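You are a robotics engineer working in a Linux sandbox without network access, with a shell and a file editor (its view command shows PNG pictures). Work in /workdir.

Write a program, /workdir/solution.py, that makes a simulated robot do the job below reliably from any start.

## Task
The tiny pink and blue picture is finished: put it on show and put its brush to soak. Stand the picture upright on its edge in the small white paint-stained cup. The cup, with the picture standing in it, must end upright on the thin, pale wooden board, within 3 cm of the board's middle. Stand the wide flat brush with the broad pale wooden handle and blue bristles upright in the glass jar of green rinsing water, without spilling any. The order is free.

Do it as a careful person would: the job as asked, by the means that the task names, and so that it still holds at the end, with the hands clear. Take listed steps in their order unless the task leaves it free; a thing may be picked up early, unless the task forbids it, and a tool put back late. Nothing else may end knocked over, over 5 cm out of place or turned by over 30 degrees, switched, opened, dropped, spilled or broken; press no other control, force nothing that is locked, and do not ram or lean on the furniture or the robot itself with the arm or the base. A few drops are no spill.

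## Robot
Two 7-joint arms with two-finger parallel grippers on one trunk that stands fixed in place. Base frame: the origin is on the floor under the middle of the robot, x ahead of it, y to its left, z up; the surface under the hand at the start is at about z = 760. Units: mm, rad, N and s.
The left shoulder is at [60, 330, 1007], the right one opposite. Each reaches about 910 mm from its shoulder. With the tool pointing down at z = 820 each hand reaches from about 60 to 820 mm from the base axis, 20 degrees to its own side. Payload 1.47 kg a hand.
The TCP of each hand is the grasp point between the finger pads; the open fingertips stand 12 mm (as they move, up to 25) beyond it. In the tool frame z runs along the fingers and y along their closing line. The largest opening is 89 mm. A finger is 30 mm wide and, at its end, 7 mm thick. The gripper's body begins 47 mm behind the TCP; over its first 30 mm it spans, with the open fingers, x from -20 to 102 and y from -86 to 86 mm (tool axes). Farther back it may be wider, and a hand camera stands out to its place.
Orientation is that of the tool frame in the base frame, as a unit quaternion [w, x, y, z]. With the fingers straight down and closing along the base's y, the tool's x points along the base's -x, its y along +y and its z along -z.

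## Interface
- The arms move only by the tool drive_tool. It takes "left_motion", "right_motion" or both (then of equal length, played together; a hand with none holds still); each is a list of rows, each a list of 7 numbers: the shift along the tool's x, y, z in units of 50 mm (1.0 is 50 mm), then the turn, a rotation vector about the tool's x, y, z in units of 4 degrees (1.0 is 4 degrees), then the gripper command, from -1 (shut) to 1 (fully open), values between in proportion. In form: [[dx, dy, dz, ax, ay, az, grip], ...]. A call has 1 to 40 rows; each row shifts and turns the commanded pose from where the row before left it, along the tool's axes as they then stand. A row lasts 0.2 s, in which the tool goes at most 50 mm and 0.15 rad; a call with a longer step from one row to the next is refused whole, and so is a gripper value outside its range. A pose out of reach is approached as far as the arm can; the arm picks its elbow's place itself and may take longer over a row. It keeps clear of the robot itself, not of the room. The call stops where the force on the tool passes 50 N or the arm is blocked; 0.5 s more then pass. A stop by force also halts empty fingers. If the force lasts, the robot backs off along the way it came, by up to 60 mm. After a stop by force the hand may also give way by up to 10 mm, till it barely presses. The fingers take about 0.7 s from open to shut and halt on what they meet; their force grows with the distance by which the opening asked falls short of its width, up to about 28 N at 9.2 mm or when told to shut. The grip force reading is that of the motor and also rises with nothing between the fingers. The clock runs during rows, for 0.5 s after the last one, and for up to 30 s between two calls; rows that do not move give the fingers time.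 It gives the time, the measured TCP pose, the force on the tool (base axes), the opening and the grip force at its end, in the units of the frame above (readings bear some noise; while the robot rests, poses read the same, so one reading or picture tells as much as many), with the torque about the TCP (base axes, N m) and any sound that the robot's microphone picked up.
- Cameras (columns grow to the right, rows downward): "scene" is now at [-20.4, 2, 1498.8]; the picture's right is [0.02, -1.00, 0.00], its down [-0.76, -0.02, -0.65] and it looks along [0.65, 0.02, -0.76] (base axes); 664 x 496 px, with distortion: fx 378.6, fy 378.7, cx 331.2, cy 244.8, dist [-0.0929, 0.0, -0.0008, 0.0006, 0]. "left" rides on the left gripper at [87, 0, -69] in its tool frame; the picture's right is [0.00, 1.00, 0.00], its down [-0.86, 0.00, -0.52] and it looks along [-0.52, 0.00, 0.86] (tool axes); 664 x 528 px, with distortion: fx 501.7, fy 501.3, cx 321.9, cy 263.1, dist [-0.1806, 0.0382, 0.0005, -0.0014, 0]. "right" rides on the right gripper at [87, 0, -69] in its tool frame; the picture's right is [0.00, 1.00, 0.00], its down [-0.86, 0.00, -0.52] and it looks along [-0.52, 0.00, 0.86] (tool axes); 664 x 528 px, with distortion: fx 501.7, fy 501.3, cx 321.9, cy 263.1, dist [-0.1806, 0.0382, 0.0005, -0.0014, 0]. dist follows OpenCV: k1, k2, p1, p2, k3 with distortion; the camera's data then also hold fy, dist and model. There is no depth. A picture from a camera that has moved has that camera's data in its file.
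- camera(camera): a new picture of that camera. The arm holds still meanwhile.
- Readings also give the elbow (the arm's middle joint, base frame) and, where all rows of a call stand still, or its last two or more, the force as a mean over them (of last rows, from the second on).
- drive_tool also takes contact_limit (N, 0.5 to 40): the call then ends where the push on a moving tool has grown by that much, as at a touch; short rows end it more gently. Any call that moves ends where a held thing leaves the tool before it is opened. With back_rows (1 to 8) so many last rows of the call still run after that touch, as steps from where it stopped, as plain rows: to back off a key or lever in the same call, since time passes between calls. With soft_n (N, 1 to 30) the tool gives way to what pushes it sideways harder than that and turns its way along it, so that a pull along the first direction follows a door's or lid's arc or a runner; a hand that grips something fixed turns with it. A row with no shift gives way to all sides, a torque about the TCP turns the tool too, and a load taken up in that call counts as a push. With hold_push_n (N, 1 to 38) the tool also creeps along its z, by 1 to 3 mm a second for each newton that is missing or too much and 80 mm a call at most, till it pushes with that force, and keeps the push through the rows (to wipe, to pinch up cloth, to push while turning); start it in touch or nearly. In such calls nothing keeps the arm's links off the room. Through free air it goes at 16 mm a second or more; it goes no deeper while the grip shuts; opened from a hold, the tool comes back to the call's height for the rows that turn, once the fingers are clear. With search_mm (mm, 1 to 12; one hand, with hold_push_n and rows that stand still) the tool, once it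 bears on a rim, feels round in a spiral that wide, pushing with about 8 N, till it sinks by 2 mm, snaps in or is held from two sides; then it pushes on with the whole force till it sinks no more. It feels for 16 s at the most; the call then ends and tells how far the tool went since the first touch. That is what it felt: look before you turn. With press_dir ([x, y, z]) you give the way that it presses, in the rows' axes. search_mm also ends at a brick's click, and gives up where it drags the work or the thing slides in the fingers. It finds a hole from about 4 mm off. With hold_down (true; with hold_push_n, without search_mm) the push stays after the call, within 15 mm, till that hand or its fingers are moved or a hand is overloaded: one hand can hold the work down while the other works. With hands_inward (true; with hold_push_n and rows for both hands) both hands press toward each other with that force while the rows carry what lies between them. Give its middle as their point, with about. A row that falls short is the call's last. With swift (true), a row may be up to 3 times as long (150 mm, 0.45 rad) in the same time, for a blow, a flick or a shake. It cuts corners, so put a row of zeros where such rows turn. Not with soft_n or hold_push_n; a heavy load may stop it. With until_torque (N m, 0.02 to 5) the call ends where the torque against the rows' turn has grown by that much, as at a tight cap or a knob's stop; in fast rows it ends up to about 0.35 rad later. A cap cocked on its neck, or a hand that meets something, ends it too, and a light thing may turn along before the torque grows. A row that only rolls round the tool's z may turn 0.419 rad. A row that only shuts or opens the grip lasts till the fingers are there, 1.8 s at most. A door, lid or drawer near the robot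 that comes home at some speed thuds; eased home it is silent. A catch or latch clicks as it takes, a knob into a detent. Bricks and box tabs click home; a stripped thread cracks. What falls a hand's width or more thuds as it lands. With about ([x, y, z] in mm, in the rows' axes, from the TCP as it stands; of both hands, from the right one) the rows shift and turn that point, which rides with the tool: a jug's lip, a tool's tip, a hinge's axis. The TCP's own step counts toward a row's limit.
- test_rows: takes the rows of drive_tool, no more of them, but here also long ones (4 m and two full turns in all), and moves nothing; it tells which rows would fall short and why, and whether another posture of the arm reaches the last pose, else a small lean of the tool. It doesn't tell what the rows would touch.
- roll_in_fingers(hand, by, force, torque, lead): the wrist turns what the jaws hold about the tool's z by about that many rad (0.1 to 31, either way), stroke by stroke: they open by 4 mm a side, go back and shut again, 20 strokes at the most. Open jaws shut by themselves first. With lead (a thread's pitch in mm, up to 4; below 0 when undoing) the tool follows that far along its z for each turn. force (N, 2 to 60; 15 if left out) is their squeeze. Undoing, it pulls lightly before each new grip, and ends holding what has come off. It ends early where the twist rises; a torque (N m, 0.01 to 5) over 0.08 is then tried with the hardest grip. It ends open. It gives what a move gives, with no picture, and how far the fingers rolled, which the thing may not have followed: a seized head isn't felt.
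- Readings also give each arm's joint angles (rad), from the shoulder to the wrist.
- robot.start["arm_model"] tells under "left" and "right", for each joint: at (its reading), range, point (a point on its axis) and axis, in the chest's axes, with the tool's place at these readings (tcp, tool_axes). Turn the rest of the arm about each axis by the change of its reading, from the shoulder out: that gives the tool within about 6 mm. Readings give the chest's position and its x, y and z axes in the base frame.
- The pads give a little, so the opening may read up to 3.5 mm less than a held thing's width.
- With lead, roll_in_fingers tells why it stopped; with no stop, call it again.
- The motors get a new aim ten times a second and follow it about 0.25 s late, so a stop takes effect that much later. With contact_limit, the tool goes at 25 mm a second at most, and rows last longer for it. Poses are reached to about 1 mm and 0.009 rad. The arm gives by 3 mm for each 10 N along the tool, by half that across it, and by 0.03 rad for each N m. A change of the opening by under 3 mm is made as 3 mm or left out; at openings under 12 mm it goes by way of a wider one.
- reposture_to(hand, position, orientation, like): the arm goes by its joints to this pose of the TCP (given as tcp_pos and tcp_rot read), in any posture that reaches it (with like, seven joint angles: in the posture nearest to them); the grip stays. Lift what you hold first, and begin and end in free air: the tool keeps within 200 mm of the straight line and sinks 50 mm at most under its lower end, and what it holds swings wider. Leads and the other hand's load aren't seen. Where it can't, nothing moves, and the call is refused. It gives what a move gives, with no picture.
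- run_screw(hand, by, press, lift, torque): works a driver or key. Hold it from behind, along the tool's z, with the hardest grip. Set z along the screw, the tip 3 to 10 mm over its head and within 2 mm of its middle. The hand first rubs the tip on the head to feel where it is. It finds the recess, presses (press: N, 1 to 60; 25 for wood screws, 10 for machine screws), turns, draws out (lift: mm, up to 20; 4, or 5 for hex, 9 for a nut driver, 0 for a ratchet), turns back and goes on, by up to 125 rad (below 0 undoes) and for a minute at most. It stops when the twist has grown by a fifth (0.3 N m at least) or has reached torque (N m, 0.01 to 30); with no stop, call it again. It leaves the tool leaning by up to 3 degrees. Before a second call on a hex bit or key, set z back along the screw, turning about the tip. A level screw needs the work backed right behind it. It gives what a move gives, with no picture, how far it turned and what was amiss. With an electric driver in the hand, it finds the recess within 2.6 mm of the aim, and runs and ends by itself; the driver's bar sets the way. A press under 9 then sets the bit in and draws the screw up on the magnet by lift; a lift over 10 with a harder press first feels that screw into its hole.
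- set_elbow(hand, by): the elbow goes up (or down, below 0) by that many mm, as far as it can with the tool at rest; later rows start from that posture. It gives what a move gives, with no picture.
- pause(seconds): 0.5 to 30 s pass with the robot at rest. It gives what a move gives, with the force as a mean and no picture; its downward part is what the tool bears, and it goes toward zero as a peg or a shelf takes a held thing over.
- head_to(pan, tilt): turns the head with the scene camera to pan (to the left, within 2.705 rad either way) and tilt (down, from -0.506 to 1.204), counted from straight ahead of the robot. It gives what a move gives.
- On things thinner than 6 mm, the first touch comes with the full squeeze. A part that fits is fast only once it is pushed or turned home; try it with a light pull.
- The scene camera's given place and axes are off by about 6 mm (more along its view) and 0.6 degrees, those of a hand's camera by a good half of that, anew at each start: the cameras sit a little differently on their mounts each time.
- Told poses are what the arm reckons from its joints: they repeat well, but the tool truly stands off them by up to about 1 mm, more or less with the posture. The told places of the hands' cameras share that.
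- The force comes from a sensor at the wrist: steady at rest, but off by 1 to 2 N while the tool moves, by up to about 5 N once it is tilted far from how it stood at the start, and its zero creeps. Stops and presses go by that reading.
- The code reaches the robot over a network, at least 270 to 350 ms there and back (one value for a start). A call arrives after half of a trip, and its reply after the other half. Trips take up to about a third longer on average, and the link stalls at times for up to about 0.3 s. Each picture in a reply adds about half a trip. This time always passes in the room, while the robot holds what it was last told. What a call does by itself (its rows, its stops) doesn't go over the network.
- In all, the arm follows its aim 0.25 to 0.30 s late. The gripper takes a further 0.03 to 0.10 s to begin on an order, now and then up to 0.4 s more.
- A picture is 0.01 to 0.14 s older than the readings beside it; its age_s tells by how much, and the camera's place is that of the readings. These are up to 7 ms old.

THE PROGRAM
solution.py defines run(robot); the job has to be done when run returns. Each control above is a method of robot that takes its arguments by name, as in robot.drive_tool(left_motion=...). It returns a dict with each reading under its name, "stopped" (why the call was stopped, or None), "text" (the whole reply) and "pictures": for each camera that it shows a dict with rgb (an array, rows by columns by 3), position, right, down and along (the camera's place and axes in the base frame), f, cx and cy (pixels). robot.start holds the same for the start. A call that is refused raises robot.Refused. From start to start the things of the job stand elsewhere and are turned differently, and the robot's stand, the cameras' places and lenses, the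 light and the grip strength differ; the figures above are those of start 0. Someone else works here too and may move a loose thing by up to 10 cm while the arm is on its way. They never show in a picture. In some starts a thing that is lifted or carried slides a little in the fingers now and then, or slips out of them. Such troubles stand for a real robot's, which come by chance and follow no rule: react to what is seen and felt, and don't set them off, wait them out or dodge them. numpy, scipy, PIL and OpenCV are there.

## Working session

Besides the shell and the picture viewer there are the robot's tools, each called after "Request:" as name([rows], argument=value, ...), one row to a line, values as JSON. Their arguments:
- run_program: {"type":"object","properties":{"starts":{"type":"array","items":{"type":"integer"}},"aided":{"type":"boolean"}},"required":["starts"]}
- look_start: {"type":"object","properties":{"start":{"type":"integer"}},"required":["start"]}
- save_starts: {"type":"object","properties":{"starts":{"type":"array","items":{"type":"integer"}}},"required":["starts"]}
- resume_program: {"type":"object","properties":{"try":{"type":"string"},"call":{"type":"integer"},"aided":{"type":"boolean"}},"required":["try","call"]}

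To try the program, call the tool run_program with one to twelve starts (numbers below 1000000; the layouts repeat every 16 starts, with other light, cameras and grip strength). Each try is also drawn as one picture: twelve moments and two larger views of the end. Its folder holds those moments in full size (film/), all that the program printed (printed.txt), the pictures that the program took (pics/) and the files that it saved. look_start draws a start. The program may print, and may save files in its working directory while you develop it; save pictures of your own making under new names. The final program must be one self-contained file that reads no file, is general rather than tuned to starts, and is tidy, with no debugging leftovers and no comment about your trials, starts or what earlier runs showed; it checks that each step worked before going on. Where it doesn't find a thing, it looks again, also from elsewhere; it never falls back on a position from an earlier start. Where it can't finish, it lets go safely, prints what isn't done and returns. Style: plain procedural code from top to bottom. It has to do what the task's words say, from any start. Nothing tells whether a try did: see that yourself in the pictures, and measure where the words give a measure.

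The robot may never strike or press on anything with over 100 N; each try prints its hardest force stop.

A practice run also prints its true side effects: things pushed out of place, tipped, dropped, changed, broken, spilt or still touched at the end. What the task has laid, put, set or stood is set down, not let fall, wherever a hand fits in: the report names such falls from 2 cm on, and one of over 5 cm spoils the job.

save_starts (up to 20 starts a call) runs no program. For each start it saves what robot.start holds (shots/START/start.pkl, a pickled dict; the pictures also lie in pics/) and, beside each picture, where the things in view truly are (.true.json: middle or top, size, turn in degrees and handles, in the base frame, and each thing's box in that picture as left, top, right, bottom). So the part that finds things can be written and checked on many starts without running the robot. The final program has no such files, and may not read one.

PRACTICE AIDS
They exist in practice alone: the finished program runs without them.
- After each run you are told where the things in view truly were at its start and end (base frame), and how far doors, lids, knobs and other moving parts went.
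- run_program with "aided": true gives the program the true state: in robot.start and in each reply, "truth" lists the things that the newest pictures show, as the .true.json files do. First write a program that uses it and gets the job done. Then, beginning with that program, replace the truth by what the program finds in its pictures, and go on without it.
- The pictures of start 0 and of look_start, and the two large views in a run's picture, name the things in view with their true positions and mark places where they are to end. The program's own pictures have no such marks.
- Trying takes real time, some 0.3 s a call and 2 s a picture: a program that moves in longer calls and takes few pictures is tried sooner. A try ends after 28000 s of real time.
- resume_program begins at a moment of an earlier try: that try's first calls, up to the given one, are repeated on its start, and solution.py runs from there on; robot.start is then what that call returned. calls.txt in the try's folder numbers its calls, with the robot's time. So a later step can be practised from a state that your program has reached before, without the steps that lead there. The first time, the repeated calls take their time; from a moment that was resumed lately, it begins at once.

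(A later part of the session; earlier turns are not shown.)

Request:
run_program(starts=[136,137,138,139,140,141,142,143,144,145,146,147], aided=true)

```text
start 136: the program ran to its end; ended at 329 s after 145 calls; force stops 0; side effects: none; picture: runs/033_start136/film.png
truly, at the start (base frame, mm): acrylic picture tile middle [320.0, -114.0, 762.0], turned 135.0 degrees; white mixing cup middle [467.0, -59.0, 790.0], turned 40.0 degrees; birch plaque middle [355.0, 81.0, 764.0], turned 166.0 degrees; flat wash brush middle [511.0, -143.0, 763.0], turned 3.0 degrees; rinsing jar middle [613.0, -12.0, 812.0], turned -28.0 degrees; crumpled paper wad middle [497.0, -326.0, 780.0], turned -90.0 degrees; green yarn loop middle [535.0, -254.0, 765.0]; slate bottle cap middle [662.0, -284.0, 857.0], turned -110.0 degrees; paint palette middle [364.0, -321.0, 765.0], turned -86.0 degrees; grey crochet hook middle [564.0, -303.0, 763.0], turned 101.0 degrees; blue pencil middle [555.0, -313.0, 763.0], turned 98.0 degrees; slate paint bottle middle [662.0, -284.0, 821.0], turned -110.0 degrees; rust bottle cap middle [712.0, -239.0, 857.0], turned -170.0 degrees; teal filbert brush middle [459.0, -382.0, 766.0], turned 25.0 degrees; navy bottle cap middle [675.0, -351.0, 857.0], turned -50.0 degrees; green round brush middle [363.0, -388.0, 763.0], turned 4.0 degrees
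truly, at the end (base frame, mm): acrylic picture tile middle [354.0, 80.0, 808.0], turned 50.0 degrees; white mixing cup middle [354.0, 81.0, 799.0], turned 43.0 degrees; birch plaque middle [355.0, 81.0, 764.0], turned 166.0 degrees; flat wash brush middle [592.0, -1.0, 838.0], turned -32.0 degrees; rinsing jar middle [613.0, -12.0, 812.0], turned -28.0 degrees; blue flat brush middle [345.0, -440.0, 771.0], turned 24.0 degrees; cream liner brush middle [374.0, -449.0, 764.0], turned 32.0 degrees; birch spotter brush middle [367.0, -435.0, 765.0], turned 26.0 degrees; black rigger brush middle [354.0, -417.0, 769.0], turned 19.0 degrees; amber round brush middle [355.0, -432.0, 764.0], turned 26.0 degrees; black long brush middle [338.0, -424.0, 763.0], turned 19.0 degrees; grey mixing plate middle [395.0, -485.0, 760.0], turned -90.0 degrees; silver shader brush middle [326.0, -407.0, 764.0], turned 12.0 degrees; unfinished landscape painting middle [355.0, -625.0, 766.0], turned -93.0 degrees; black detail brush middle [305.0, -401.0, 762.0], turned 8.0 degrees; slate blue brush middle [352.0, -410.0, 763.0], turned 14.0 degrees
truly, parts that move: water mister trigger turns from 0 (shut) to 20 (open) degrees: -0 at the start, -0 to -0 on the way, -0 at the end
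Done: the picture stands in the cup on the board, and the brush in the jar.

start 137: the program ran to its end; ended at 342 s after 147 calls; force stops 0; side effects: none; picture: runs/033_start137/film.png
truly, at the start (base frame, mm): acrylic picture tile middle [264.0, -68.0, 762.0], turned 25.0 degrees; white mixing cup middle [519.0, 27.0, 790.0], turned 170.0 degrees; birch plaque middle [316.0, 170.0, 764.0], turned 131.0 degrees; flat wash brush middle [429.0, -51.0, 763.0], turned -96.0 degrees; rinsing jar middle [586.0, 127.0, 812.0], turned 84.0 degrees; crumpled paper wad middle [447.0, -276.0, 780.0], turned -90.0 degrees; slate bottle cap middle [612.0, -234.0, 857.0], turned -110.0 degrees; paint palette middle [314.0, -271.0, 765.0], turned -86.0 degrees; green yarn loop middle [485.0, -204.0, 765.0]; teal filbert brush middle [409.0, -332.0, 766.0], turned 25.0 degrees; blue pencil middle [506.0, -263.0, 763.0], turned 98.0 degrees; grey crochet hook middle [514.0, -253.0, 763.0], turned 101.0 degrees; navy bottle cap middle [625.0, -301.0, 857.0], turned -50.0 degrees; rust bottle cap middle [662.0, -189.0, 857.0], turned -170.0 degrees; slate paint bottle middle [612.0, -234.0, 821.0], turned -110.0 degrees; green round brush middle [313.0, -338.0, 763.0], turned 4.0 degrees
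truly, at the end (base frame, mm): acrylic picture tile middle [319.0, 169.0, 808.0], turned 58.0 degrees; white mixing cup middle [318.0, 170.0, 799.0], turned 172.0 degrees; birch plaque middle [316.0, 170.0, 764.0], turned 131.0 degrees; flat wash brush middle [565.0, 136.0, 838.0], turned -21.0 degrees; rinsing jar middle [586.0, 127.0, 812.0], turned 84.0 degrees; unfinished landscape painting middle [305.0, -575.0, 766.0], turned -93.0 degrees; grey mixing plate middle [345.0, -435.0, 760.0], turned -90.0 degrees; cream liner brush middle [324.0, -399.0, 764.0], turned 32.0 degrees; yellow yarn scrap middle [420.0, -452.0, 776.0]; blue flat brush middle [295.0, -390.0, 771.0], turned 24.0 degrees; birch spotter brush middle [317.0, -385.0, 765.0], turned 26.0 degrees; red lead box middle [422.0, -459.0, 767.0], turned -143.0 degrees; amber round brush middle [305.0, -382.0, 764.0], turned 26.0 degrees; black rigger brush middle [304.0, -367.0, 769.0], turned 19.0 degrees; black long brush middle [288.0, -374.0, 763.0], turned 19.0 degrees; green yarn ball middle [473.0, -482.0, 783.0]
truly, parts that move: water mister trigger turns from 0 (shut) to 20 (open) degrees: -0 at the start, -0 to -0 on the way, -0 at the end
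Done: the picture stands in the cup on the board, and the brush in the jar.

start 138: the program ran to its end; ended at 333 s after 146 calls; force stops 0; side effects: none; picture: runs/033_start138/film.png
truly, at the start (base frame, mm): acrylic picture tile middle [401.0, 131.0, 762.0], turned 28.0 degrees; white mixing cup middle [368.0, 23.0, 790.0], turned 118.0 degrees; birch plaque middle [263.0, 217.0, 764.0], turned -104.0 degrees; flat wash brush middle [367.0, -86.0, 763.0], turned 1.0 degrees; rinsing jar middle [546.0, 187.0, 812.0], turned 77.0 degrees; slate bottle cap middle [612.0, -184.0, 857.0], turned -110.0 degrees; rust bottle cap middle [662.0, -139.0, 857.0], turned -170.0 degrees; slate paint bottle middle [612.0, -184.0, 821.0], turned -110.0 degrees; green yarn loop middle [485.0, -154.0, 765.0]; navy bottle cap middle [625.0, -251.0, 857.0], turned -50.0 degrees; purple flat brush middle [678.0, 13.0, 838.0], turned -167.0 degrees; rust paint bottle middle [662.0, -139.0, 821.0], turned -170.0 degrees; crumpled paper wad middle [447.0, -226.0, 780.0], turned -90.0 degrees; violet bottle cap middle [724.0, -161.0, 857.0], turned 130.0 degrees; grey crochet hook middle [514.0, -203.0, 763.0], turned 101.0 degrees; red flat brush middle [724.0, -9.0, 838.0], turned -64.0 degrees
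truly, at the end (base frame, mm): acrylic picture tile middle [261.0, 217.0, 808.0], turned 61.0 degrees; white mixing cup middle [262.0, 217.0, 799.0], turned 133.0 degrees; birch plaque middle [263.0, 217.0, 764.0], turned -104.0 degrees; flat wash brush middle [523.0, 192.0, 838.0], turned -17.0 degrees; rinsing jar middle [546.0, 187.0, 812.0], turned 77.0 degrees; unfinished landscape painting middle [305.0, -525.0, 766.0], turned -93.0 degrees; small test panel middle [285.0, -650.0, 762.0], turned -98.0 degrees; frosted mixing slab middle [320.0, 380.0, 763.0], turned -95.0 degrees; yellow yarn scrap middle [420.0, -402.0, 776.0]; grey mixing plate middle [345.0, -385.0, 760.0], turned -90.0 degrees; cream liner brush middle [324.0, -349.0, 764.0], turned 32.0 degrees; red lead box middle [422.0, -409.0, 767.0], turned -143.0 degrees; green yarn ball middle [473.0, -432.0, 783.0]; sponge middle [470.0, 430.0, 776.0]; blue flat brush middle [295.0, -340.0, 771.0], turned 24.0 degrees; birch spotter brush middle [317.0, -335.0, 765.0], turned 26.0 degrees
truly, parts that move: water mister trigger turns from 0 (shut) to 20 (open) degrees: -0 at the start, -0 to -0 on the way, -0 at the end
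Done: the picture stands in the cup on the board, and the brush in the jar.

start 139: the program ran to its end; ended at 399 s after 171 calls; force stops 0; side effects: none; picture: runs/033_start139/film.png
truly, at the start (base frame, mm): acrylic picture tile middle [345.0, -81.0, 762.0], turned -151.0 degrees; white mixing cup middle [461.0, -176.0, 790.0], turned -30.0 degrees; birch plaque middle [558.0, -13.0, 764.0], turned 76.0 degrees; flat wash brush middle [247.0, -140.0, 763.0], turned -81.0 degrees; rinsing jar middle [598.0, 153.0, 812.0], turned -115.0 degrees; water mister trigger middle [700.0, 171.0, 940.0], turned to -0.0 degrees (shut 0.0, open 20.0); paint palette middle [314.0, -321.0, 765.0], turned -86.0 degrees; crumpled paper wad middle [447.0, -326.0, 780.0], turned -90.0 degrees; frosted mixing slab middle [320.0, 280.0, 763.0], turned -95.0 degrees; slate bottle cap middle [612.0, -284.0, 857.0], turned -110.0 degrees; water mister middle [700.0, 140.0, 872.0], turned -90.0 degrees; green round brush middle [313.0, -388.0, 763.0], turned 4.0 degrees; green yarn loop middle [485.0, -254.0, 765.0]; teal filbert brush middle [409.0, -382.0, 766.0], turned 25.0 degrees
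truly, at the end (base frame, mm): acrylic picture tile middle [560.0, -9.0, 808.0], turned -125.0 degrees; white mixing cup middle [561.0, -10.0, 799.0], turned -17.0 degrees; birch plaque middle [558.0, -13.0, 764.0], turned 76.0 degrees; flat wash brush middle [577.0, 163.0, 838.0], turned -18.0 degrees; rinsing jar middle [598.0, 153.0, 812.0], turned -115.0 degrees; blue flat brush middle [295.0, -440.0, 771.0], turned 24.0 degrees; cream liner brush middle [324.0, -449.0, 764.0], turned 32.0 degrees; grey mixing plate middle [345.0, -485.0, 760.0], turned -90.0 degrees; birch spotter brush middle [317.0, -435.0, 765.0], turned 26.0 degrees; amber round brush middle [305.0, -432.0, 764.0], turned 26.0 degrees; black rigger brush middle [304.0, -417.0, 769.0], turned 19.0 degrees; yellow yarn scrap middle [420.0, -502.0, 776.0]; black long brush middle [288.0, -424.0, 763.0], turned 19.0 degrees; unfinished landscape painting middle [305.0, -625.0, 766.0], turned -93.0 degrees; slate blue brush middle [302.0, -410.0, 763.0], turned 14.0 degrees; silver shader brush middle [276.0, -407.0, 764.0], turned 12.0 degrees
truly, parts that move: water mister trigger turns from 0 (shut) to 20 (open) degrees: -0 at the start, -0 to -0 on the way, -0 at the end
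Setback: the right hand did not get hold of the brush
Done: the picture stands in the cup on the board, and the brush in the jar.

start 140: the program ran to its end; ended at 394 s after 162 calls; force stops 0; side effects: none; picture: runs/033_start140/film.png
truly, at the start (base frame, mm): acrylic picture tile middle [302.0, 151.0, 762.0], turned -11.0 degrees; white mixing cup middle [480.0, 21.0, 790.0], turned 152.0 degrees; birch plaque middle [631.0, 213.0, 764.0], turned 53.0 degrees; flat wash brush middle [400.0, -52.0, 763.0], turned 89.0 degrees; rinsing jar middle [598.0, 10.0, 812.0], turned -99.0 degrees; paint palette middle [364.0, -221.0, 765.0], turned -86.0 degrees; crumpled paper wad middle [497.0, -226.0, 780.0], turned -90.0 degrees; slate bottle cap middle [662.0, -184.0, 857.0], turned -110.0 degrees; green yarn loop middle [535.0, -154.0, 765.0]
truly, at the end (base frame, mm): acrylic picture tile middle [632.0, 211.0, 808.0], turned -102.0 degrees; white mixing cup middle [632.0, 212.0, 799.0], turned 169.0 degrees; birch plaque middle [631.0, 213.0, 764.0], turned 53.0 degrees; flat wash brush middle [577.0, 20.0, 838.0], turned -30.0 degrees; rinsing jar middle [598.0, 10.0, 812.0], turned -99.0 degrees; unfinished landscape painting middle [355.0, -525.0, 766.0], turned -93.0 degrees; small test panel middle [335.0, -650.0, 762.0], turned -98.0 degrees; frosted mixing slab middle [370.0, 380.0, 763.0], turned -95.0 degrees; cream liner brush middle [374.0, -349.0, 764.0], turned 32.0 degrees; grey mixing plate middle [395.0, -385.0, 760.0], turned -90.0 degrees; blue flat brush middle [345.0, -340.0, 771.0], turned 24.0 degrees; birch spotter brush middle [367.0, -335.0, 765.0], turned 26.0 degrees; yellow yarn scrap middle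 [470.0, -402.0, 776.0]; amber round brush middle [355.0, -332.0, 764.0], turned 26.0 degrees; black rigger brush middle [354.0, -317.0, 769.0], turned 19.0 degrees; black long brush middle [338.0, -324.0, 763.0], turned 19.0 degrees
truly, parts that move: water mister trigger turns from 0 (shut) to 20 (open) degrees: -0 at the start, -0 to -0 on the way, -0 at the end
Setback: the cup has been moved
Done: the picture stands in the cup on the board, and the brush in the jar.

start 141: the program ran to its end; ended at 348 s after 148 calls; force stops 0; side effects: none; picture: runs/033_start141/film.png
truly, at the start (base frame, mm): acrylic picture tile middle [254.0, 119.0, 762.0], turned 20.0 degrees; white mixing cup middle [402.0, 89.0, 790.0], turned -117.0 degrees; birch plaque middle [500.0, 249.0, 764.0], turned 36.0 degrees; flat wash brush middle [348.0, -123.0, 763.0], turned -151.0 degrees; rinsing jar middle [566.0, -77.0, 812.0], turned -109.0 degrees; water mister trigger middle [700.0, 221.0, 940.0], turned to -0.0 degrees (shut 0.0, open 20.0); frosted mixing slab middle [320.0, 330.0, 763.0], turned -95.0 degrees; sponge middle [470.0, 380.0, 776.0]; water mister middle [700.0, 190.0, 872.0], turned -90.0 degrees; kitchen roll middle [690.0, 380.0, 875.0], turned -90.0 degrees; slate bottle cap middle [612.0, -234.0, 857.0], turned -110.0 degrees; green yarn loop middle [485.0, -204.0, 765.0]; crumpled paper wad middle [447.0, -276.0, 780.0], turned -90.0 degrees; rust bottle cap middle [662.0, -189.0, 857.0], turned -170.0 degrees; paint palette middle [314.0, -271.0, 765.0], turned -86.0 degrees; slate paint bottle middle [612.0, -234.0, 821.0], turned -110.0 degrees
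truly, at the end (base frame, mm): acrylic picture tile middle [499.0, 246.0, 808.0], turned -100.0 degrees; white mixing cup middle [500.0, 246.0, 799.0], turned -90.0 degrees; birch plaque middle [500.0, 249.0, 764.0], turned 36.0 degrees; flat wash brush middle [545.0, -89.0, 838.0], turned 27.0 degrees; rinsing jar middle [566.0, -77.0, 812.0], turned -109.0 degrees; unfinished landscape painting middle [305.0, -575.0, 766.0], turned -93.0 degrees; grey mixing plate middle [345.0, -435.0, 760.0], turned -90.0 degrees; cream liner brush middle [324.0, -399.0, 764.0], turned 32.0 degrees; yellow yarn scrap middle [420.0, -452.0, 776.0]; blue flat brush middle [295.0, -390.0, 771.0], turned 24.0 degrees; birch spotter brush middle [317.0, -385.0, 765.0], turned 26.0 degrees; red lead box middle [422.0, -459.0, 767.0], turned -143.0 degrees; amber round brush middle [305.0, -382.0, 764.0], turned 26.0 degrees; black rigger brush middle [304.0, -367.0, 769.0], turned 19.0 degrees; black long brush middle [288.0, -374.0, 763.0], turned 19.0 degrees; green yarn ball middle [473.0, -482.0, 783.0]
truly, parts that move: water mister trigger turns from 0 (shut) to 20 (open) degrees: -0 at the start, -0 to -0 on the way, -0 at the end
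Done: the picture stands in the cup on the board, and the brush in the jar.

start 142: the program ran to its end; ended at 356 s after 146 calls; force stops 0; side effects: none; picture: runs/033_start142/film.png
truly, at the start (base frame, mm): acrylic picture tile middle [233.0, -11.0, 762.0], turned -15.0 degrees; white mixing cup middle [450.0, 127.0, 790.0], turned 116.0 degrees; birch plaque middle [385.0, -76.0, 764.0], turned 104.0 degrees; flat wash brush middle [365.0, -179.0, 763.0], turned 7.0 degrees; rinsing jar middle [571.0, 106.0, 812.0], turned -152.0 degrees; slate bottle cap middle [612.0, -234.0, 857.0], turned -110.0 degrees; crumpled paper wad middle [447.0, -276.0, 780.0], turned -90.0 degrees; green yarn loop middle [485.0, -204.0, 765.0]; paint palette middle [314.0, -271.0, 765.0], turned -86.0 degrees; rust bottle cap middle [662.0, -189.0, 857.0], turned -170.0 degrees; slate paint bottle middle [612.0, -234.0, 821.0], turned -110.0 degrees; grey crochet hook middle [514.0, -253.0, 763.0], turned 101.0 degrees; blue pencil middle [506.0, -263.0, 763.0], turned 98.0 degrees; navy bottle cap middle [625.0, -301.0, 857.0], turned -50.0 degrees; teal filbert brush middle [409.0, -332.0, 766.0], turned 25.0 degrees; green round brush middle [313.0, -338.0, 763.0], turned 4.0 degrees
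truly, at the end (base frame, mm): acrylic picture tile middle [384.0, -73.0, 808.0], turned -52.0 degrees; white mixing cup middle [384.0, -74.0, 799.0], turned 92.0 degrees; birch plaque middle [385.0, -76.0, 764.0], turned 104.0 degrees; flat wash brush middle [550.0, 116.0, 838.0], turned -23.0 degrees; rinsing jar middle [571.0, 106.0, 812.0], turned -152.0 degrees; unfinished landscape painting middle [305.0, -575.0, 766.0], turned -93.0 degrees; grey mixing plate middle [345.0, -435.0, 760.0], turned -90.0 degrees; cream liner brush middle [324.0, -399.0, 764.0], turned 32.0 degrees; yellow yarn scrap middle [420.0, -452.0, 776.0]; blue flat brush middle [295.0, -390.0, 771.0], turned 24.0 degrees; birch spotter brush middle [317.0, -385.0, 765.0], turned 26.0 degrees; red lead box middle [422.0, -459.0, 767.0], turned -143.0 degrees; amber round brush middle [305.0, -382.0, 764.0], turned 26.0 degrees; black rigger brush middle [304.0, -367.0, 769.0], turned 19.0 degrees; black long brush middle [288.0, -374.0, 763.0], turned 19.0 degrees; green yarn ball middle [473.0, -482.0, 783.0]
truly, parts that move: water mister trigger turns from 0 (shut) to 20 (open) degrees: -0 at the start, -0 to -0 on the way, -0 at the end
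Done: the picture stands in the cup on the board, and the brush in the jar.

start 143: the program ran to its end; ended at 480 s after 214 calls; force stops 0; side effects: none; picture: runs/033_start143/film.png
truly, at the start (base frame, mm): acrylic picture tile middle [340.0, -19.0, 762.0], turned -155.0 degrees; white mixing cup middle [543.0, -68.0, 790.0], turned 121.0 degrees; birch plaque middle [371.0, 168.0, 764.0], turned 58.0 degrees; flat wash brush middle [433.0, -21.0, 763.0], turned -107.0 degrees; rinsing jar middle [566.0, 152.0, 812.0], turned -130.0 degrees; slate bottle cap middle [612.0, -234.0, 857.0], turned -110.0 degrees; green yarn loop middle [485.0, -204.0, 765.0]; crumpled paper wad middle [447.0, -276.0, 780.0], turned -90.0 degrees; rust bottle cap middle [662.0, -189.0, 857.0], turned -170.0 degrees; paint palette middle [314.0, -271.0, 765.0], turned -86.0 degrees; frosted mixing slab middle [320.0, 330.0, 763.0], turned -95.0 degrees; slate paint bottle middle [612.0, -234.0, 821.0], turned -110.0 degrees; water mister trigger middle [700.0, 221.0, 940.0], turned to -0.0 degrees (shut 0.0, open 20.0); navy bottle cap middle [625.0, -301.0, 857.0], turned -50.0 degrees; grey crochet hook middle [514.0, -253.0, 763.0], turned 101.0 degrees; blue pencil middle [506.0, -263.0, 763.0], turned 98.0 degrees
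truly, at the end (base frame, mm): acrylic picture tile middle [372.0, 169.0, 808.0], turned -118.0 degrees; white mixing cup middle [371.0, 168.0, 799.0], turned 138.0 degrees; birch plaque middle [371.0, 168.0, 764.0], turned 58.0 degrees; flat wash brush middle [544.0, 160.0, 838.0], turned -20.0 degrees; rinsing jar middle [566.0, 152.0, 812.0], turned -130.0 degrees; unfinished landscape painting middle [305.0, -575.0, 766.0], turned -93.0 degrees; grey mixing plate middle [345.0, -435.0, 760.0], turned -90.0 degrees; cream liner brush middle [324.0, -399.0, 764.0], turned 32.0 degrees; yellow yarn scrap middle [420.0, -452.0, 776.0]; blue flat brush middle [295.0, -390.0, 771.0], turned 24.0 degrees; birch spotter brush middle [317.0, -385.0, 765.0], turned 26.0 degrees; red lead box middle [422.0, -459.0, 767.0], turned -143.0 degrees; amber round brush middle [305.0, -382.0, 764.0], turned 26.0 degrees; black rigger brush middle [304.0, -367.0, 769.0], turned 19.0 degrees; black long brush middle [288.0, -374.0, 763.0], turned 19.0 degrees; green yarn ball middle [473.0, -482.0, 783.0]
truly, parts that move: water mister trigger turns from 0 (shut) to 20 (open) degrees: -0 at the start, -0 to -0 on the way, -0 at the end
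Setback: the cup has been moved
Setback: the tile has slipped in the right hand
Done: the picture stands in the cup on the board, and the brush in the jar.

start 144: the program ran to its end; ended at 368 s after 162 calls; force stops 0; side effects: none; picture: runs/033_start144/film.png
truly, at the start (base frame, mm): acrylic picture tile middle [385.0, 21.0, 762.0], turned -163.0 degrees; white mixing cup middle [533.0, 79.0, 790.0], turned -37.0 degrees; birch plaque middle [403.0, 150.0, 764.0], turned -84.0 degrees; flat wash brush middle [509.0, -88.0, 763.0], turned -78.0 degrees; rinsing jar middle [653.0, 124.0, 812.0], turned 60.0 degrees; frosted mixing slab middle [370.0, 330.0, 763.0], turned -95.0 degrees; sponge middle [520.0, 380.0, 776.0]; water mister trigger middle [750.0, 221.0, 940.0], turned to -0.0 degrees (shut 0.0, open 20.0); slate bottle cap middle [662.0, -234.0, 857.0], turned -110.0 degrees; paint palette middle [364.0, -271.0, 765.0], turned -86.0 degrees; crumpled paper wad middle [497.0, -276.0, 780.0], turned -90.0 degrees; green yarn loop middle [535.0, -204.0, 765.0]
truly, at the end (base frame, mm): acrylic picture tile middle [401.0, 152.0, 808.0], turned 62.0 degrees; white mixing cup middle [401.0, 151.0, 799.0], turned -34.0 degrees; birch plaque middle [403.0, 150.0, 764.0], turned -84.0 degrees; flat wash brush middle [631.0, 132.0, 838.0], turned -19.0 degrees; rinsing jar middle [653.0, 124.0, 812.0], turned 60.0 degrees; unfinished landscape painting middle [355.0, -575.0, 766.0], turned -93.0 degrees; cream liner brush middle [374.0, -399.0, 764.0], turned 32.0 degrees; blue flat brush middle [345.0, -390.0, 771.0], turned 24.0 degrees; grey mixing plate middle [395.0, -435.0, 760.0], turned -90.0 degrees;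 birch spotter brush middle [367.0, -385.0, 765.0], turned 26.0 degrees; amber round brush middle [355.0, -382.0, 764.0], turned 26.0 degrees; black rigger brush middle [354.0, -367.0, 769.0], turned 19.0 degrees; black long brush middle [338.0, -374.0, 763.0], turned 19.0 degrees; yellow yarn scrap middle [470.0, -452.0, 776.0]; silver shader brush middle [326.0, -357.0, 764.0], turned 12.0 degrees; slate blue brush middle [352.0, -360.0, 763.0], turned 14.0 degrees
truly, parts that move: water mister trigger turns from 0 (shut) to 20 (open) degrees: -0 at the start, -0 to -0 on the way, -0 at the end; paint turntable turns from 0 (shut) to 360 (open) degrees: -0 at the start, -0 to -0 on the way, -0 at the end
Setback: the cup has been moved
Done: the picture stands in the cup on the board, and the brush in the jar.

start 145: the program ran to its end; ended at 501 s after 225 calls; force stops 0; side effects: none; picture: runs/033_start145/film.png
truly, at the start (base frame, mm): acrylic picture tile middle [367.0, 37.0, 762.0], turned -53.0 degrees; white mixing cup middle [478.0, -18.0, 790.0], turned -77.0 degrees; birch plaque middle [523.0, 242.0, 764.0], turned 107.0 degrees; flat wash brush middle [280.0, -86.0, 763.0], turned 172.0 degrees; rinsing jar middle [524.0, 92.0, 812.0], turned -42.0 degrees; water mister trigger middle [700.0, 271.0, 940.0], turned to -0.0 degrees (shut 0.0, open 20.0); crumpled paper wad middle [447.0, -226.0, 780.0], turned -90.0 degrees; slate bottle cap middle [612.0, -184.0, 857.0], turned -110.0 degrees; frosted mixing slab middle [320.0, 380.0, 763.0], turned -95.0 degrees; paint palette middle [314.0, -221.0, 765.0], turned -86.0 degrees; sponge middle [470.0, 430.0, 776.0]; water mister middle [700.0, 240.0, 872.0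], turned -90.0 degrees; green yarn loop middle [485.0, -154.0, 765.0]; teal filbert brush middle [409.0, -282.0, 766.0], turned 25.0 degrees; navy bottle cap middle [625.0, -251.0, 857.0], turned -50.0 degrees; green round brush middle [313.0, -288.0, 763.0], turned 4.0 degrees
truly, at the end (base frame, mm): acrylic picture tile middle [524.0, 243.0, 808.0], turned -101.0 degrees; white mixing cup middle [524.0, 242.0, 799.0], turned -45.0 degrees; birch plaque middle [523.0, 242.0, 764.0], turned 107.0 degrees; flat wash brush middle [506.0, 106.0, 838.0], turned -24.0 degrees; rinsing jar middle [524.0, 92.0, 812.0], turned -42.0 degrees; unfinished landscape painting middle [305.0, -525.0, 766.0], turned -93.0 degrees; small test panel middle [285.0, -650.0, 762.0], turned -98.0 degrees; frosted mixing slab middle [320.0, 380.0, 763.0], turned -95.0 degrees; yellow yarn scrap middle [420.0, -402.0, 776.0]; grey mixing plate middle [345.0, -385.0, 760.0], turned -90.0 degrees; cream liner brush middle [324.0, -349.0, 764.0], turned 32.0 degrees; red lead box middle [422.0, -409.0, 767.0], turned -143.0 degrees; green yarn ball middle [473.0, -432.0, 783.0]; blue flat brush middle [295.0, -340.0, 771.0], turned 24.0 degrees; birch spotter brush middle [317.0, -335.0, 765.0], turned 26.0 degrees; sponge middle [470.0, 430.0, 776.0]
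truly, parts that move: water mister trigger turns from 0 (shut) to 20 (open) degrees: -0 at the start, -0 to -0 on the way, -0 at the end
Setback: the brush has slipped in the right hand
Setback: the brush has slipped in the right hand
Done: the picture stands in the cup on the board, and the brush in the jar.

start 146: the program ran to its end; ended at 337 s after 147 calls; force stops 0; side effects: none; picture: runs/033_start146/film.png
truly, at the start (base frame, mm): acrylic picture tile middle [324.0, 23.0, 762.0], turned 59.0 degrees; white mixing cup middle [413.0, -18.0, 790.0], turned -5.0 degrees; birch plaque middle [462.0, 242.0, 764.0], turned -176.0 degrees; flat wash brush middle [352.0, -87.0, 763.0], turned -10.0 degrees; rinsing jar middle [540.0, 51.0, 812.0], turned 67.0 degrees; water mister trigger middle [700.0, 271.0, 940.0], turned to -0.0 degrees (shut 0.0, open 20.0); frosted mixing slab middle [320.0, 380.0, 763.0], turned -95.0 degrees; sponge middle [470.0, 430.0, 776.0]; slate bottle cap middle [612.0, -184.0, 857.0], turned -110.0 degrees; water mister middle [700.0, 240.0, 872.0], turned -90.0 degrees; crumpled paper wad middle [447.0, -226.0, 780.0], turned -90.0 degrees; green yarn loop middle [485.0, -154.0, 765.0]; kitchen roll middle [690.0, 430.0, 875.0], turned -90.0 degrees; paint palette middle [314.0, -221.0, 765.0], turned -86.0 degrees; rust bottle cap middle [662.0, -139.0, 857.0], turned -170.0 degrees; navy bottle cap middle [625.0, -251.0, 857.0], turned -50.0 degrees
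truly, at the end (base frame, mm): acrylic picture tile middle [462.0, 243.0, 808.0], turned 78.0 degrees; white mixing cup middle [461.0, 243.0, 799.0], turned 26.0 degrees; birch plaque middle [462.0, 242.0, 764.0], turned -176.0 degrees; flat wash brush middle [519.0, 62.0, 838.0], turned -30.0 degrees; rinsing jar middle [540.0, 51.0, 812.0], turned 67.0 degrees; unfinished landscape painting middle [305.0, -525.0, 766.0], turned -93.0 degrees; small test panel middle [285.0, -650.0, 762.0], turned -98.0 degrees; frosted mixing slab middle [320.0, 380.0, 763.0], turned -95.0 degrees; yellow yarn scrap middle [420.0, -402.0, 776.0]; grey mixing plate middle [345.0, -385.0, 760.0], turned -90.0 degrees; cream liner brush middle [324.0, -349.0, 764.0], turned 32.0 degrees; red lead box middle [423.0, -409.0, 767.0], turned -143.0 degrees; green yarn ball middle [473.0, -432.0, 783.0]; blue flat brush middle [295.0, -340.0, 771.0], turned 24.0 degrees; sponge middle [470.0, 430.0, 776.0]; birch spotter brush middle [317.0, -335.0, 765.0], turned 26.0 degrees
truly, parts that move: water mister trigger turns from 0 (shut) to 20 (open) degrees: -0 at the start, -0 to -0 on the way, -0 at the end
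Done: the picture stands in the cup on the board, and the brush in the jar.

start 147: the program ran to its end; ended at 358 s after 146 calls; force stops 0; side effects: none; picture: runs/033_start147/film.png
truly, at the start (base frame, mm): acrylic picture tile middle [541.0, 18.0, 762.0], turned 90.0 degrees; white mixing cup middle [637.0, 50.0, 790.0], turned -63.0 degrees; birch plaque middle [437.0, -1.0, 764.0], turned 97.0 degrees; flat wash brush middle [489.0, -99.0, 763.0], turned 171.0 degrees; rinsing jar middle [535.0, 265.0, 812.0], turned 8.0 degrees; frosted mixing slab middle [370.0, 330.0, 763.0], turned -95.0 degrees; paint palette middle [364.0, -271.0, 765.0], turned -86.0 degrees; crumpled paper wad middle [497.0, -276.0, 780.0], turned -90.0 degrees; green yarn loop middle [535.0, -204.0, 765.0]; sponge middle [520.0, 380.0, 776.0]; green round brush middle [363.0, -338.0, 763.0], turned 4.0 degrees; slate bottle cap middle [662.0, -234.0, 857.0], turned -110.0 degrees; teal filbert brush middle [459.0, -332.0, 766.0], turned 25.0 degrees; water mister trigger middle [750.0, 221.0, 940.0], turned to -0.0 degrees (shut 0.0, open 20.0); slate blue brush middle [352.0, -359.0, 763.0], turned 14.0 degrees; silver shader brush middle [326.0, -356.0, 764.0], turned 12.0 degrees
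truly, at the end (base frame, mm): acrylic picture tile middle [439.0, 0.0, 808.0], turned 131.0 degrees; white mixing cup middle [438.0, -1.0, 799.0], turned -78.0 degrees; birch plaque middle [437.0, -1.0, 764.0], turned 97.0 degrees; flat wash brush middle [511.0, 267.0, 838.0], turned -8.0 degrees; rinsing jar middle [535.0, 265.0, 812.0], turned 8.0 degrees; unfinished landscape painting middle [355.0, -575.0, 766.0], turned -93.0 degrees; cream liner brush middle [374.0, -399.0, 764.0], turned 32.0 degrees; blue flat brush middle [345.0, -390.0, 771.0], turned 24.0 degrees; grey mixing plate middle [395.0, -435.0, 760.0], turned -90.0 degrees; birch spotter brush middle [367.0, -385.0, 765.0], turned 26.0 degrees; amber round brush middle [355.0, -381.0, 764.0], turned 26.0 degrees; black rigger brush middle [354.0, -367.0, 769.0], turned 19.0 degrees; black long brush middle [338.0, -374.0, 763.0], turned 19.0 degrees; silver shader brush middle [326.0, -356.0, 764.0], turned 12.0 degrees; yellow yarn scrap middle [470.0, -452.0, 776.0]; slate blue brush middle [352.0, -359.0, 763.0], turned 14.0 degrees
truly, parts that move: water mister trigger turns from 0 (shut) to 20 (open) degrees: -0 at the start, -0 to -0 on the way, -0 at the end
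Done: the picture stands in the cup on the board, and the brush in the jar.
```

```bash
cd /workdir/dev; python summ.py 033 -s; grep -n -B22 -A6 "did not get hold" ../runs/033_start139/log.txt | cut -c1-190
```

```text
033_start136 | b0.213 w0.061 b0.216 w0.062 | [144/p41] DONE
033_start137 | b0.225 w0.064 b0.233 w0.066 | [146/p41] DONE
033_start138 | b0.218 w0.065 b0.236 w0.066 | [145/p41] DONE
033_start139 | b0.028 w0.067 b0.019 b0.237 w0.066 | [101/p29] the right hand did not get hold of the brush; [170/p50] DONE
033_start140 | b0.233 w0.07 b0.235 w0.056 | [46/p16] the cup has been moved; [161/p47] DONE
033_start141 | b0.251 w0.065 b0.233 w0.065 | [147/p41] DONE
033_start142 | b0.211 w0.057 b0.202 w0.058 | [145/p41] DONE
033_start143 | b0.23 w0.065 b0.224 w0.065 | [47/p16] the cup has been moved; [78/p27] the tile has slipped in the right hand; [213/p66] DONE
033_start144 | b0.227 w0.064 b0.22 w0.063 | [48/p17] the cup has been moved; [161/p48] DONE
033_start145 | b0.234 w0.0 w0.0 w0.0 w0.0 w0.067 b0.223 w0.066 | [106/p32] the brush has slipped in the right hand; [165/p53] the brush has slipped in the right hand; [224/p69] DONE
033_start146 | b0.193 w0.059 b0.2 w0.06 | [146/p41] DONE
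033_start147 | b0.21 w0.065 b0.205 w0.065 | [145/p41] DONE
('confirm/close_look', 'cup', 'true') 6 med 0.82 min [(0.79, '033_start140:16'), (0.81, '033_start144:16')] maxerr 1.4
('cup_on_board/close_look', 'board', 'true') 24 med 0.40 min [(0.31, '033_start137:37'), (0.32, '033_start137:18')] maxerr 2.1
('cup_on_board/close_look', 'cup', 'true') 24 med 0.65 min [(0.42, '033_start146:36'), (0.43, '033_start136:36')] maxerr 2.0
('locate/close_look', 'board', 'true') 12 med 1.00 min [(0.95, '033_start147:1'), (0.97, '033_start143:1')] maxerr 5.9
('locate/close_look', 'brush', '?') 13 med 0.00 min [(0.0, '033_start139:34'), (0.0, '033_start143:29')] maxerr 0.0
('locate/close_look', 'brush', 'true') 19 med 0.97 min [(0.18, '033_start139:33'), (0.19, '033_start139:32')] maxerr 6.8
('locate/close_look', 'cup', 'true') 13 med 0.82 min [(0.45, '033_start144:2'), (0.65, '033_start144:3')] maxerr 7.4
('locate/close_look', 'jar', 'true') 12 med 0.64 min [(0.43, '033_start141:11'), (0.56, '033_start142:11')] maxerr 2.3
('locate/close_look', 'tile', 'true') 13 med 0.70 min [(0.39, '033_start140:10'), (0.46, '033_start141:10')] maxerr 2.3
('locate/leads', 'brush', '?') 11 med 0.00 min [(0.0, '033_start143:33'), (0.0, '033_start143:34')] maxerr 0.0
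('locate/leads', 'brush', 'true') 1 med 0.12 min [(0.12, '033_start143:36')] maxerr 0.6
('lower_into/close_look', 'cup', 'true') 12 med 0.61 min [(0.52, '033_start143:46'), (0.56, '033_start146:22')] maxerr 2.6
('lower_into/close_look', 'jar', 'true') 12 med 0.45 min [(0.35, '033_start139:38'), (0.37, '033_start147:30')] maxerr 2.6
('lower_into/confirm', 'cup', 'true') 24 med 0.55 min [(0.3, '033_start142:24'), (0.32, '033_start137:24')] maxerr 3.0
('lower_into/confirm', 'jar', 'true') 24 med 0.56 min [(0.38, '033_start136:31'), (0.39, '033_start141:32')] maxerr 2.8
('move_cup/close_look', 'board', 'true') 15 med 1.00 min [(0.71, '033_start144:19'), (0.89, '033_start147:12')] maxerr 2.2
('move_cup/close_look', 'cup', 'true') 15 med 0.86 min [(0.73, '033_start136:13'), (0.73, '033_start144:14')] maxerr 2.3
('move_cup/confirm', 'board', 'true') 12 med 0.28 min [(0.23, '033_start143:21'), (0.24, '033_start136:15')] maxerr 2.3
('move_cup/confirm', 'cup', 'true') 15 med 0.72 min [(0.15, '033_start144:15'), (0.17, '033_start140:14')] maxerr 2.1
('pick_flat/close_look', 'brush', 'true') 15 med 1.00 min [(1.0, '033_start136:28'), (1.0, '033_start137:28')] maxerr 1.5
('pick_flat/close_look', 'tile', 'true') 13 med 0.74 min [(0.36, '033_start140:26'), (0.38, '033_start141:20')] maxerr 1.7
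('pick_flat/confirm', 'brush', 'true') 15 med 1.00 min [(0.41, '033_start136:29'), (0.41, '033_start147:29')] maxerr 2.3
('pick_flat/confirm', 'tile', 'true') 13 med 0.54 min [(0.27, '033_start142:21'), (0.32, '033_start140:27')] maxerr 2.1
('scene', 'board', 'true') 116 med 0.53 min [(0.41, '033_start136:27'), (0.42, '033_start136:33')] maxerr 16.4
('scene', 'brush', '?') 3 med 0.00 min [(0.0, '033_start139:30'), (0.0, '033_start143:28')] maxerr 0.0
('scene', 'brush', 'true') 67 med 1.00 min [(0.11, '033_start145:33'), (0.55, '033_start136:16')] maxerr 15.5
('scene', 'cup', 'true') 116 med 0.41 min [(0.17, '033_start137:40'), (0.2, '033_start137:25')] maxerr 16.7
('scene', 'jar', 'false') 13 max [(0.98, '033_start136:10'), (0.98, '033_start136:27')]
('scene', 'jar', 'true') 103 med 0.57 min [(0.1, '033_start141:35'), (0.1, '033_start141:38')] maxerr 18.3
('scene', 'tile', 'true') 40 med 0.91 min [(0.21, '033_start143:42'), (0.59, '033_start147:16')] maxerr 17.4
('stands_inside', 'cup', 'true') 25 med 0.59 min [(0.45, '033_start146:26'), (0.47, '033_start146:39')] maxerr 2.0
('stands_inside', 'jar', 'true') 28 med 0.30 min [(0.21, '033_start143:66'), (0.22, '033_start139:42')] maxerr 4.0
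('survey/calibrate', 'board', 'true') 21 med 1.00 min [(0.62, '033_start141:4'), (0.85, '033_start144:6')] maxerr 8.0
('survey/calibrate', 'brush', 'true') 36 med 1.00 min [(0.81, '033_start139:4'), (0.89, '033_start137:4')] maxerr 7.2
('survey/calibrate', 'cup', 'true') 18 med 0.85 min [(0.69, '033_start145:10'), (0.71, '033_start138:8')] maxerr 6.2
150-94   PIC 26 right stands_inside
151-      find cup score 0.65 [559.8, -10.6, 829.1, 0] err [-1.2, -0.6, 0.1] 
152-      share blue 0.028
153-95 238.8 survey/look_over/park R [301.6, -519.6, 1018.8] w 60.8 0.0 F [-0.3, 0.1, 0.6] q7 0.435 E [-105.0, -392.0, 1247.0]  
154-96   PIC 27 scene survey/look_over
155-      sfind board score 0.57 [549.5, -7.2, 769.5, 77] err [-8.5, 5.8, 0.5] next 0.13
156-      sfind cup score 0.33 [553.0, -4.7, 829.6, 0] err [-8.0, 5.3, 0.6] 
157-      sfind brush score 1.00 [240.7, -136.0, 766.1, 279] err [-6.3, 4.0, 0.1] 
158-      sfind jar score 0.79 [589.5, 158.7, 816.1, 0] err [-8.5, 5.7, 0.1] 
159-      plan_flat ('brush',) namespace(hand='right', reverse=0, offset=5, camera_up=0)
160-97 243.2 pick_flat/close_look R [251.2, -160.4, 955.0] w 32.0 0.0 F [-0.4, 0.0, 0.6] q7 1.859 E [-122.0, -364.0, 1240.0]  
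161-98   PIC 28 right pick_flat/close_look
162-      find brush score 1.00 [246.0, -139.4, 765.9, 279] err [-1.0, 0.6, -0.1] 
163-99 245.0 pick_flat/move R [246.4, -144.8, 925.2] w 32.0 0.0 F [-0.4, 0.0, 0.4] q7 1.895 E [-111.0, -361.0, 1249.0]  
164-100 247.0 pick_flat/move R [247.8, -144.2, 830.5] w 32.0 0.0 F [-0.5, -0.1, 0.6] q7 1.885 E [-59.0, -339.0, 1279.0]  
165-101   PIC 29 right pick_flat/confirm
166-      find brush score 1.00 [245.7, -139.6, 765.5, 279] err [-1.3, 0.4, -0.5] 
167-102 250.2 pick_flat/feel R [247.2, -144.5, 796.5] w 32.0 0.1 F [-0.3, -0.1, 0.6] q7 1.901 E [-22.0, -323.0, 1293.0]  
168-103 253.0 pick_flat/feel R [247.3, -144.4, 784.8] w 32.0 0.0 F [-0.2, -0.4, 1.3] q7 1.901 E [-5.0, -316.0, 1297.0] TOUCH 
169-104 254.1 pick_flat/move R [246.4, -144.5, 785.9] w 32.0 0.1 F [-0.2, -0.1, 0.5] q7 1.899 E [-8.0, -318.0, 1296.0]  
170-105 255.6 pick_flat/grip/set_fingers R [246.4, -144.6, 785.8] w 0.0 22.2 F [-0.4, -0.3, 0.4] q7 1.906 E [-8.0, -317.0, 1296.0]  
171-106 257.1 pick_flat/grip/set_fingers R [246.4, -144.6, 785.8] w 32.0 0.2 F [-0.4, -0.3, 0.4] q7 1.906 E [-8.0, -317.0, 1296.0]  
172:!! Setback: the right hand did not get hold of the brush
173-107 259.9 survey/look_over/park/rise R [246.1, -144.3, 954.8] w 32.0 0.0 F [-0.7, -0.5, -0.1] q7 1.89 E [-120.0, -361.0, 1242.0]  
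174-108 263.0 survey/look_over/park R [299.7, -520.0, 1020.6] w 32.0 0.0 F [-0.3, -0.1, 0.4] q7 0.438 E [-106.0, -389.0, 1247.0]  
175-109   PIC 30 scene survey/look_over
176-      truth brush [280.0, -77.0, 763.0] tilt 0 yaw -83.0
177-      sfind board score 0.57 [549.4, -7.3, 769.6, 77] err [-8.6, 5.7, 0.6] next 0.14
178-      sfind cup score 0.34 [553.3, -4.7, 829.3, 0] err [-7.7, 5.3, 0.3] 
```

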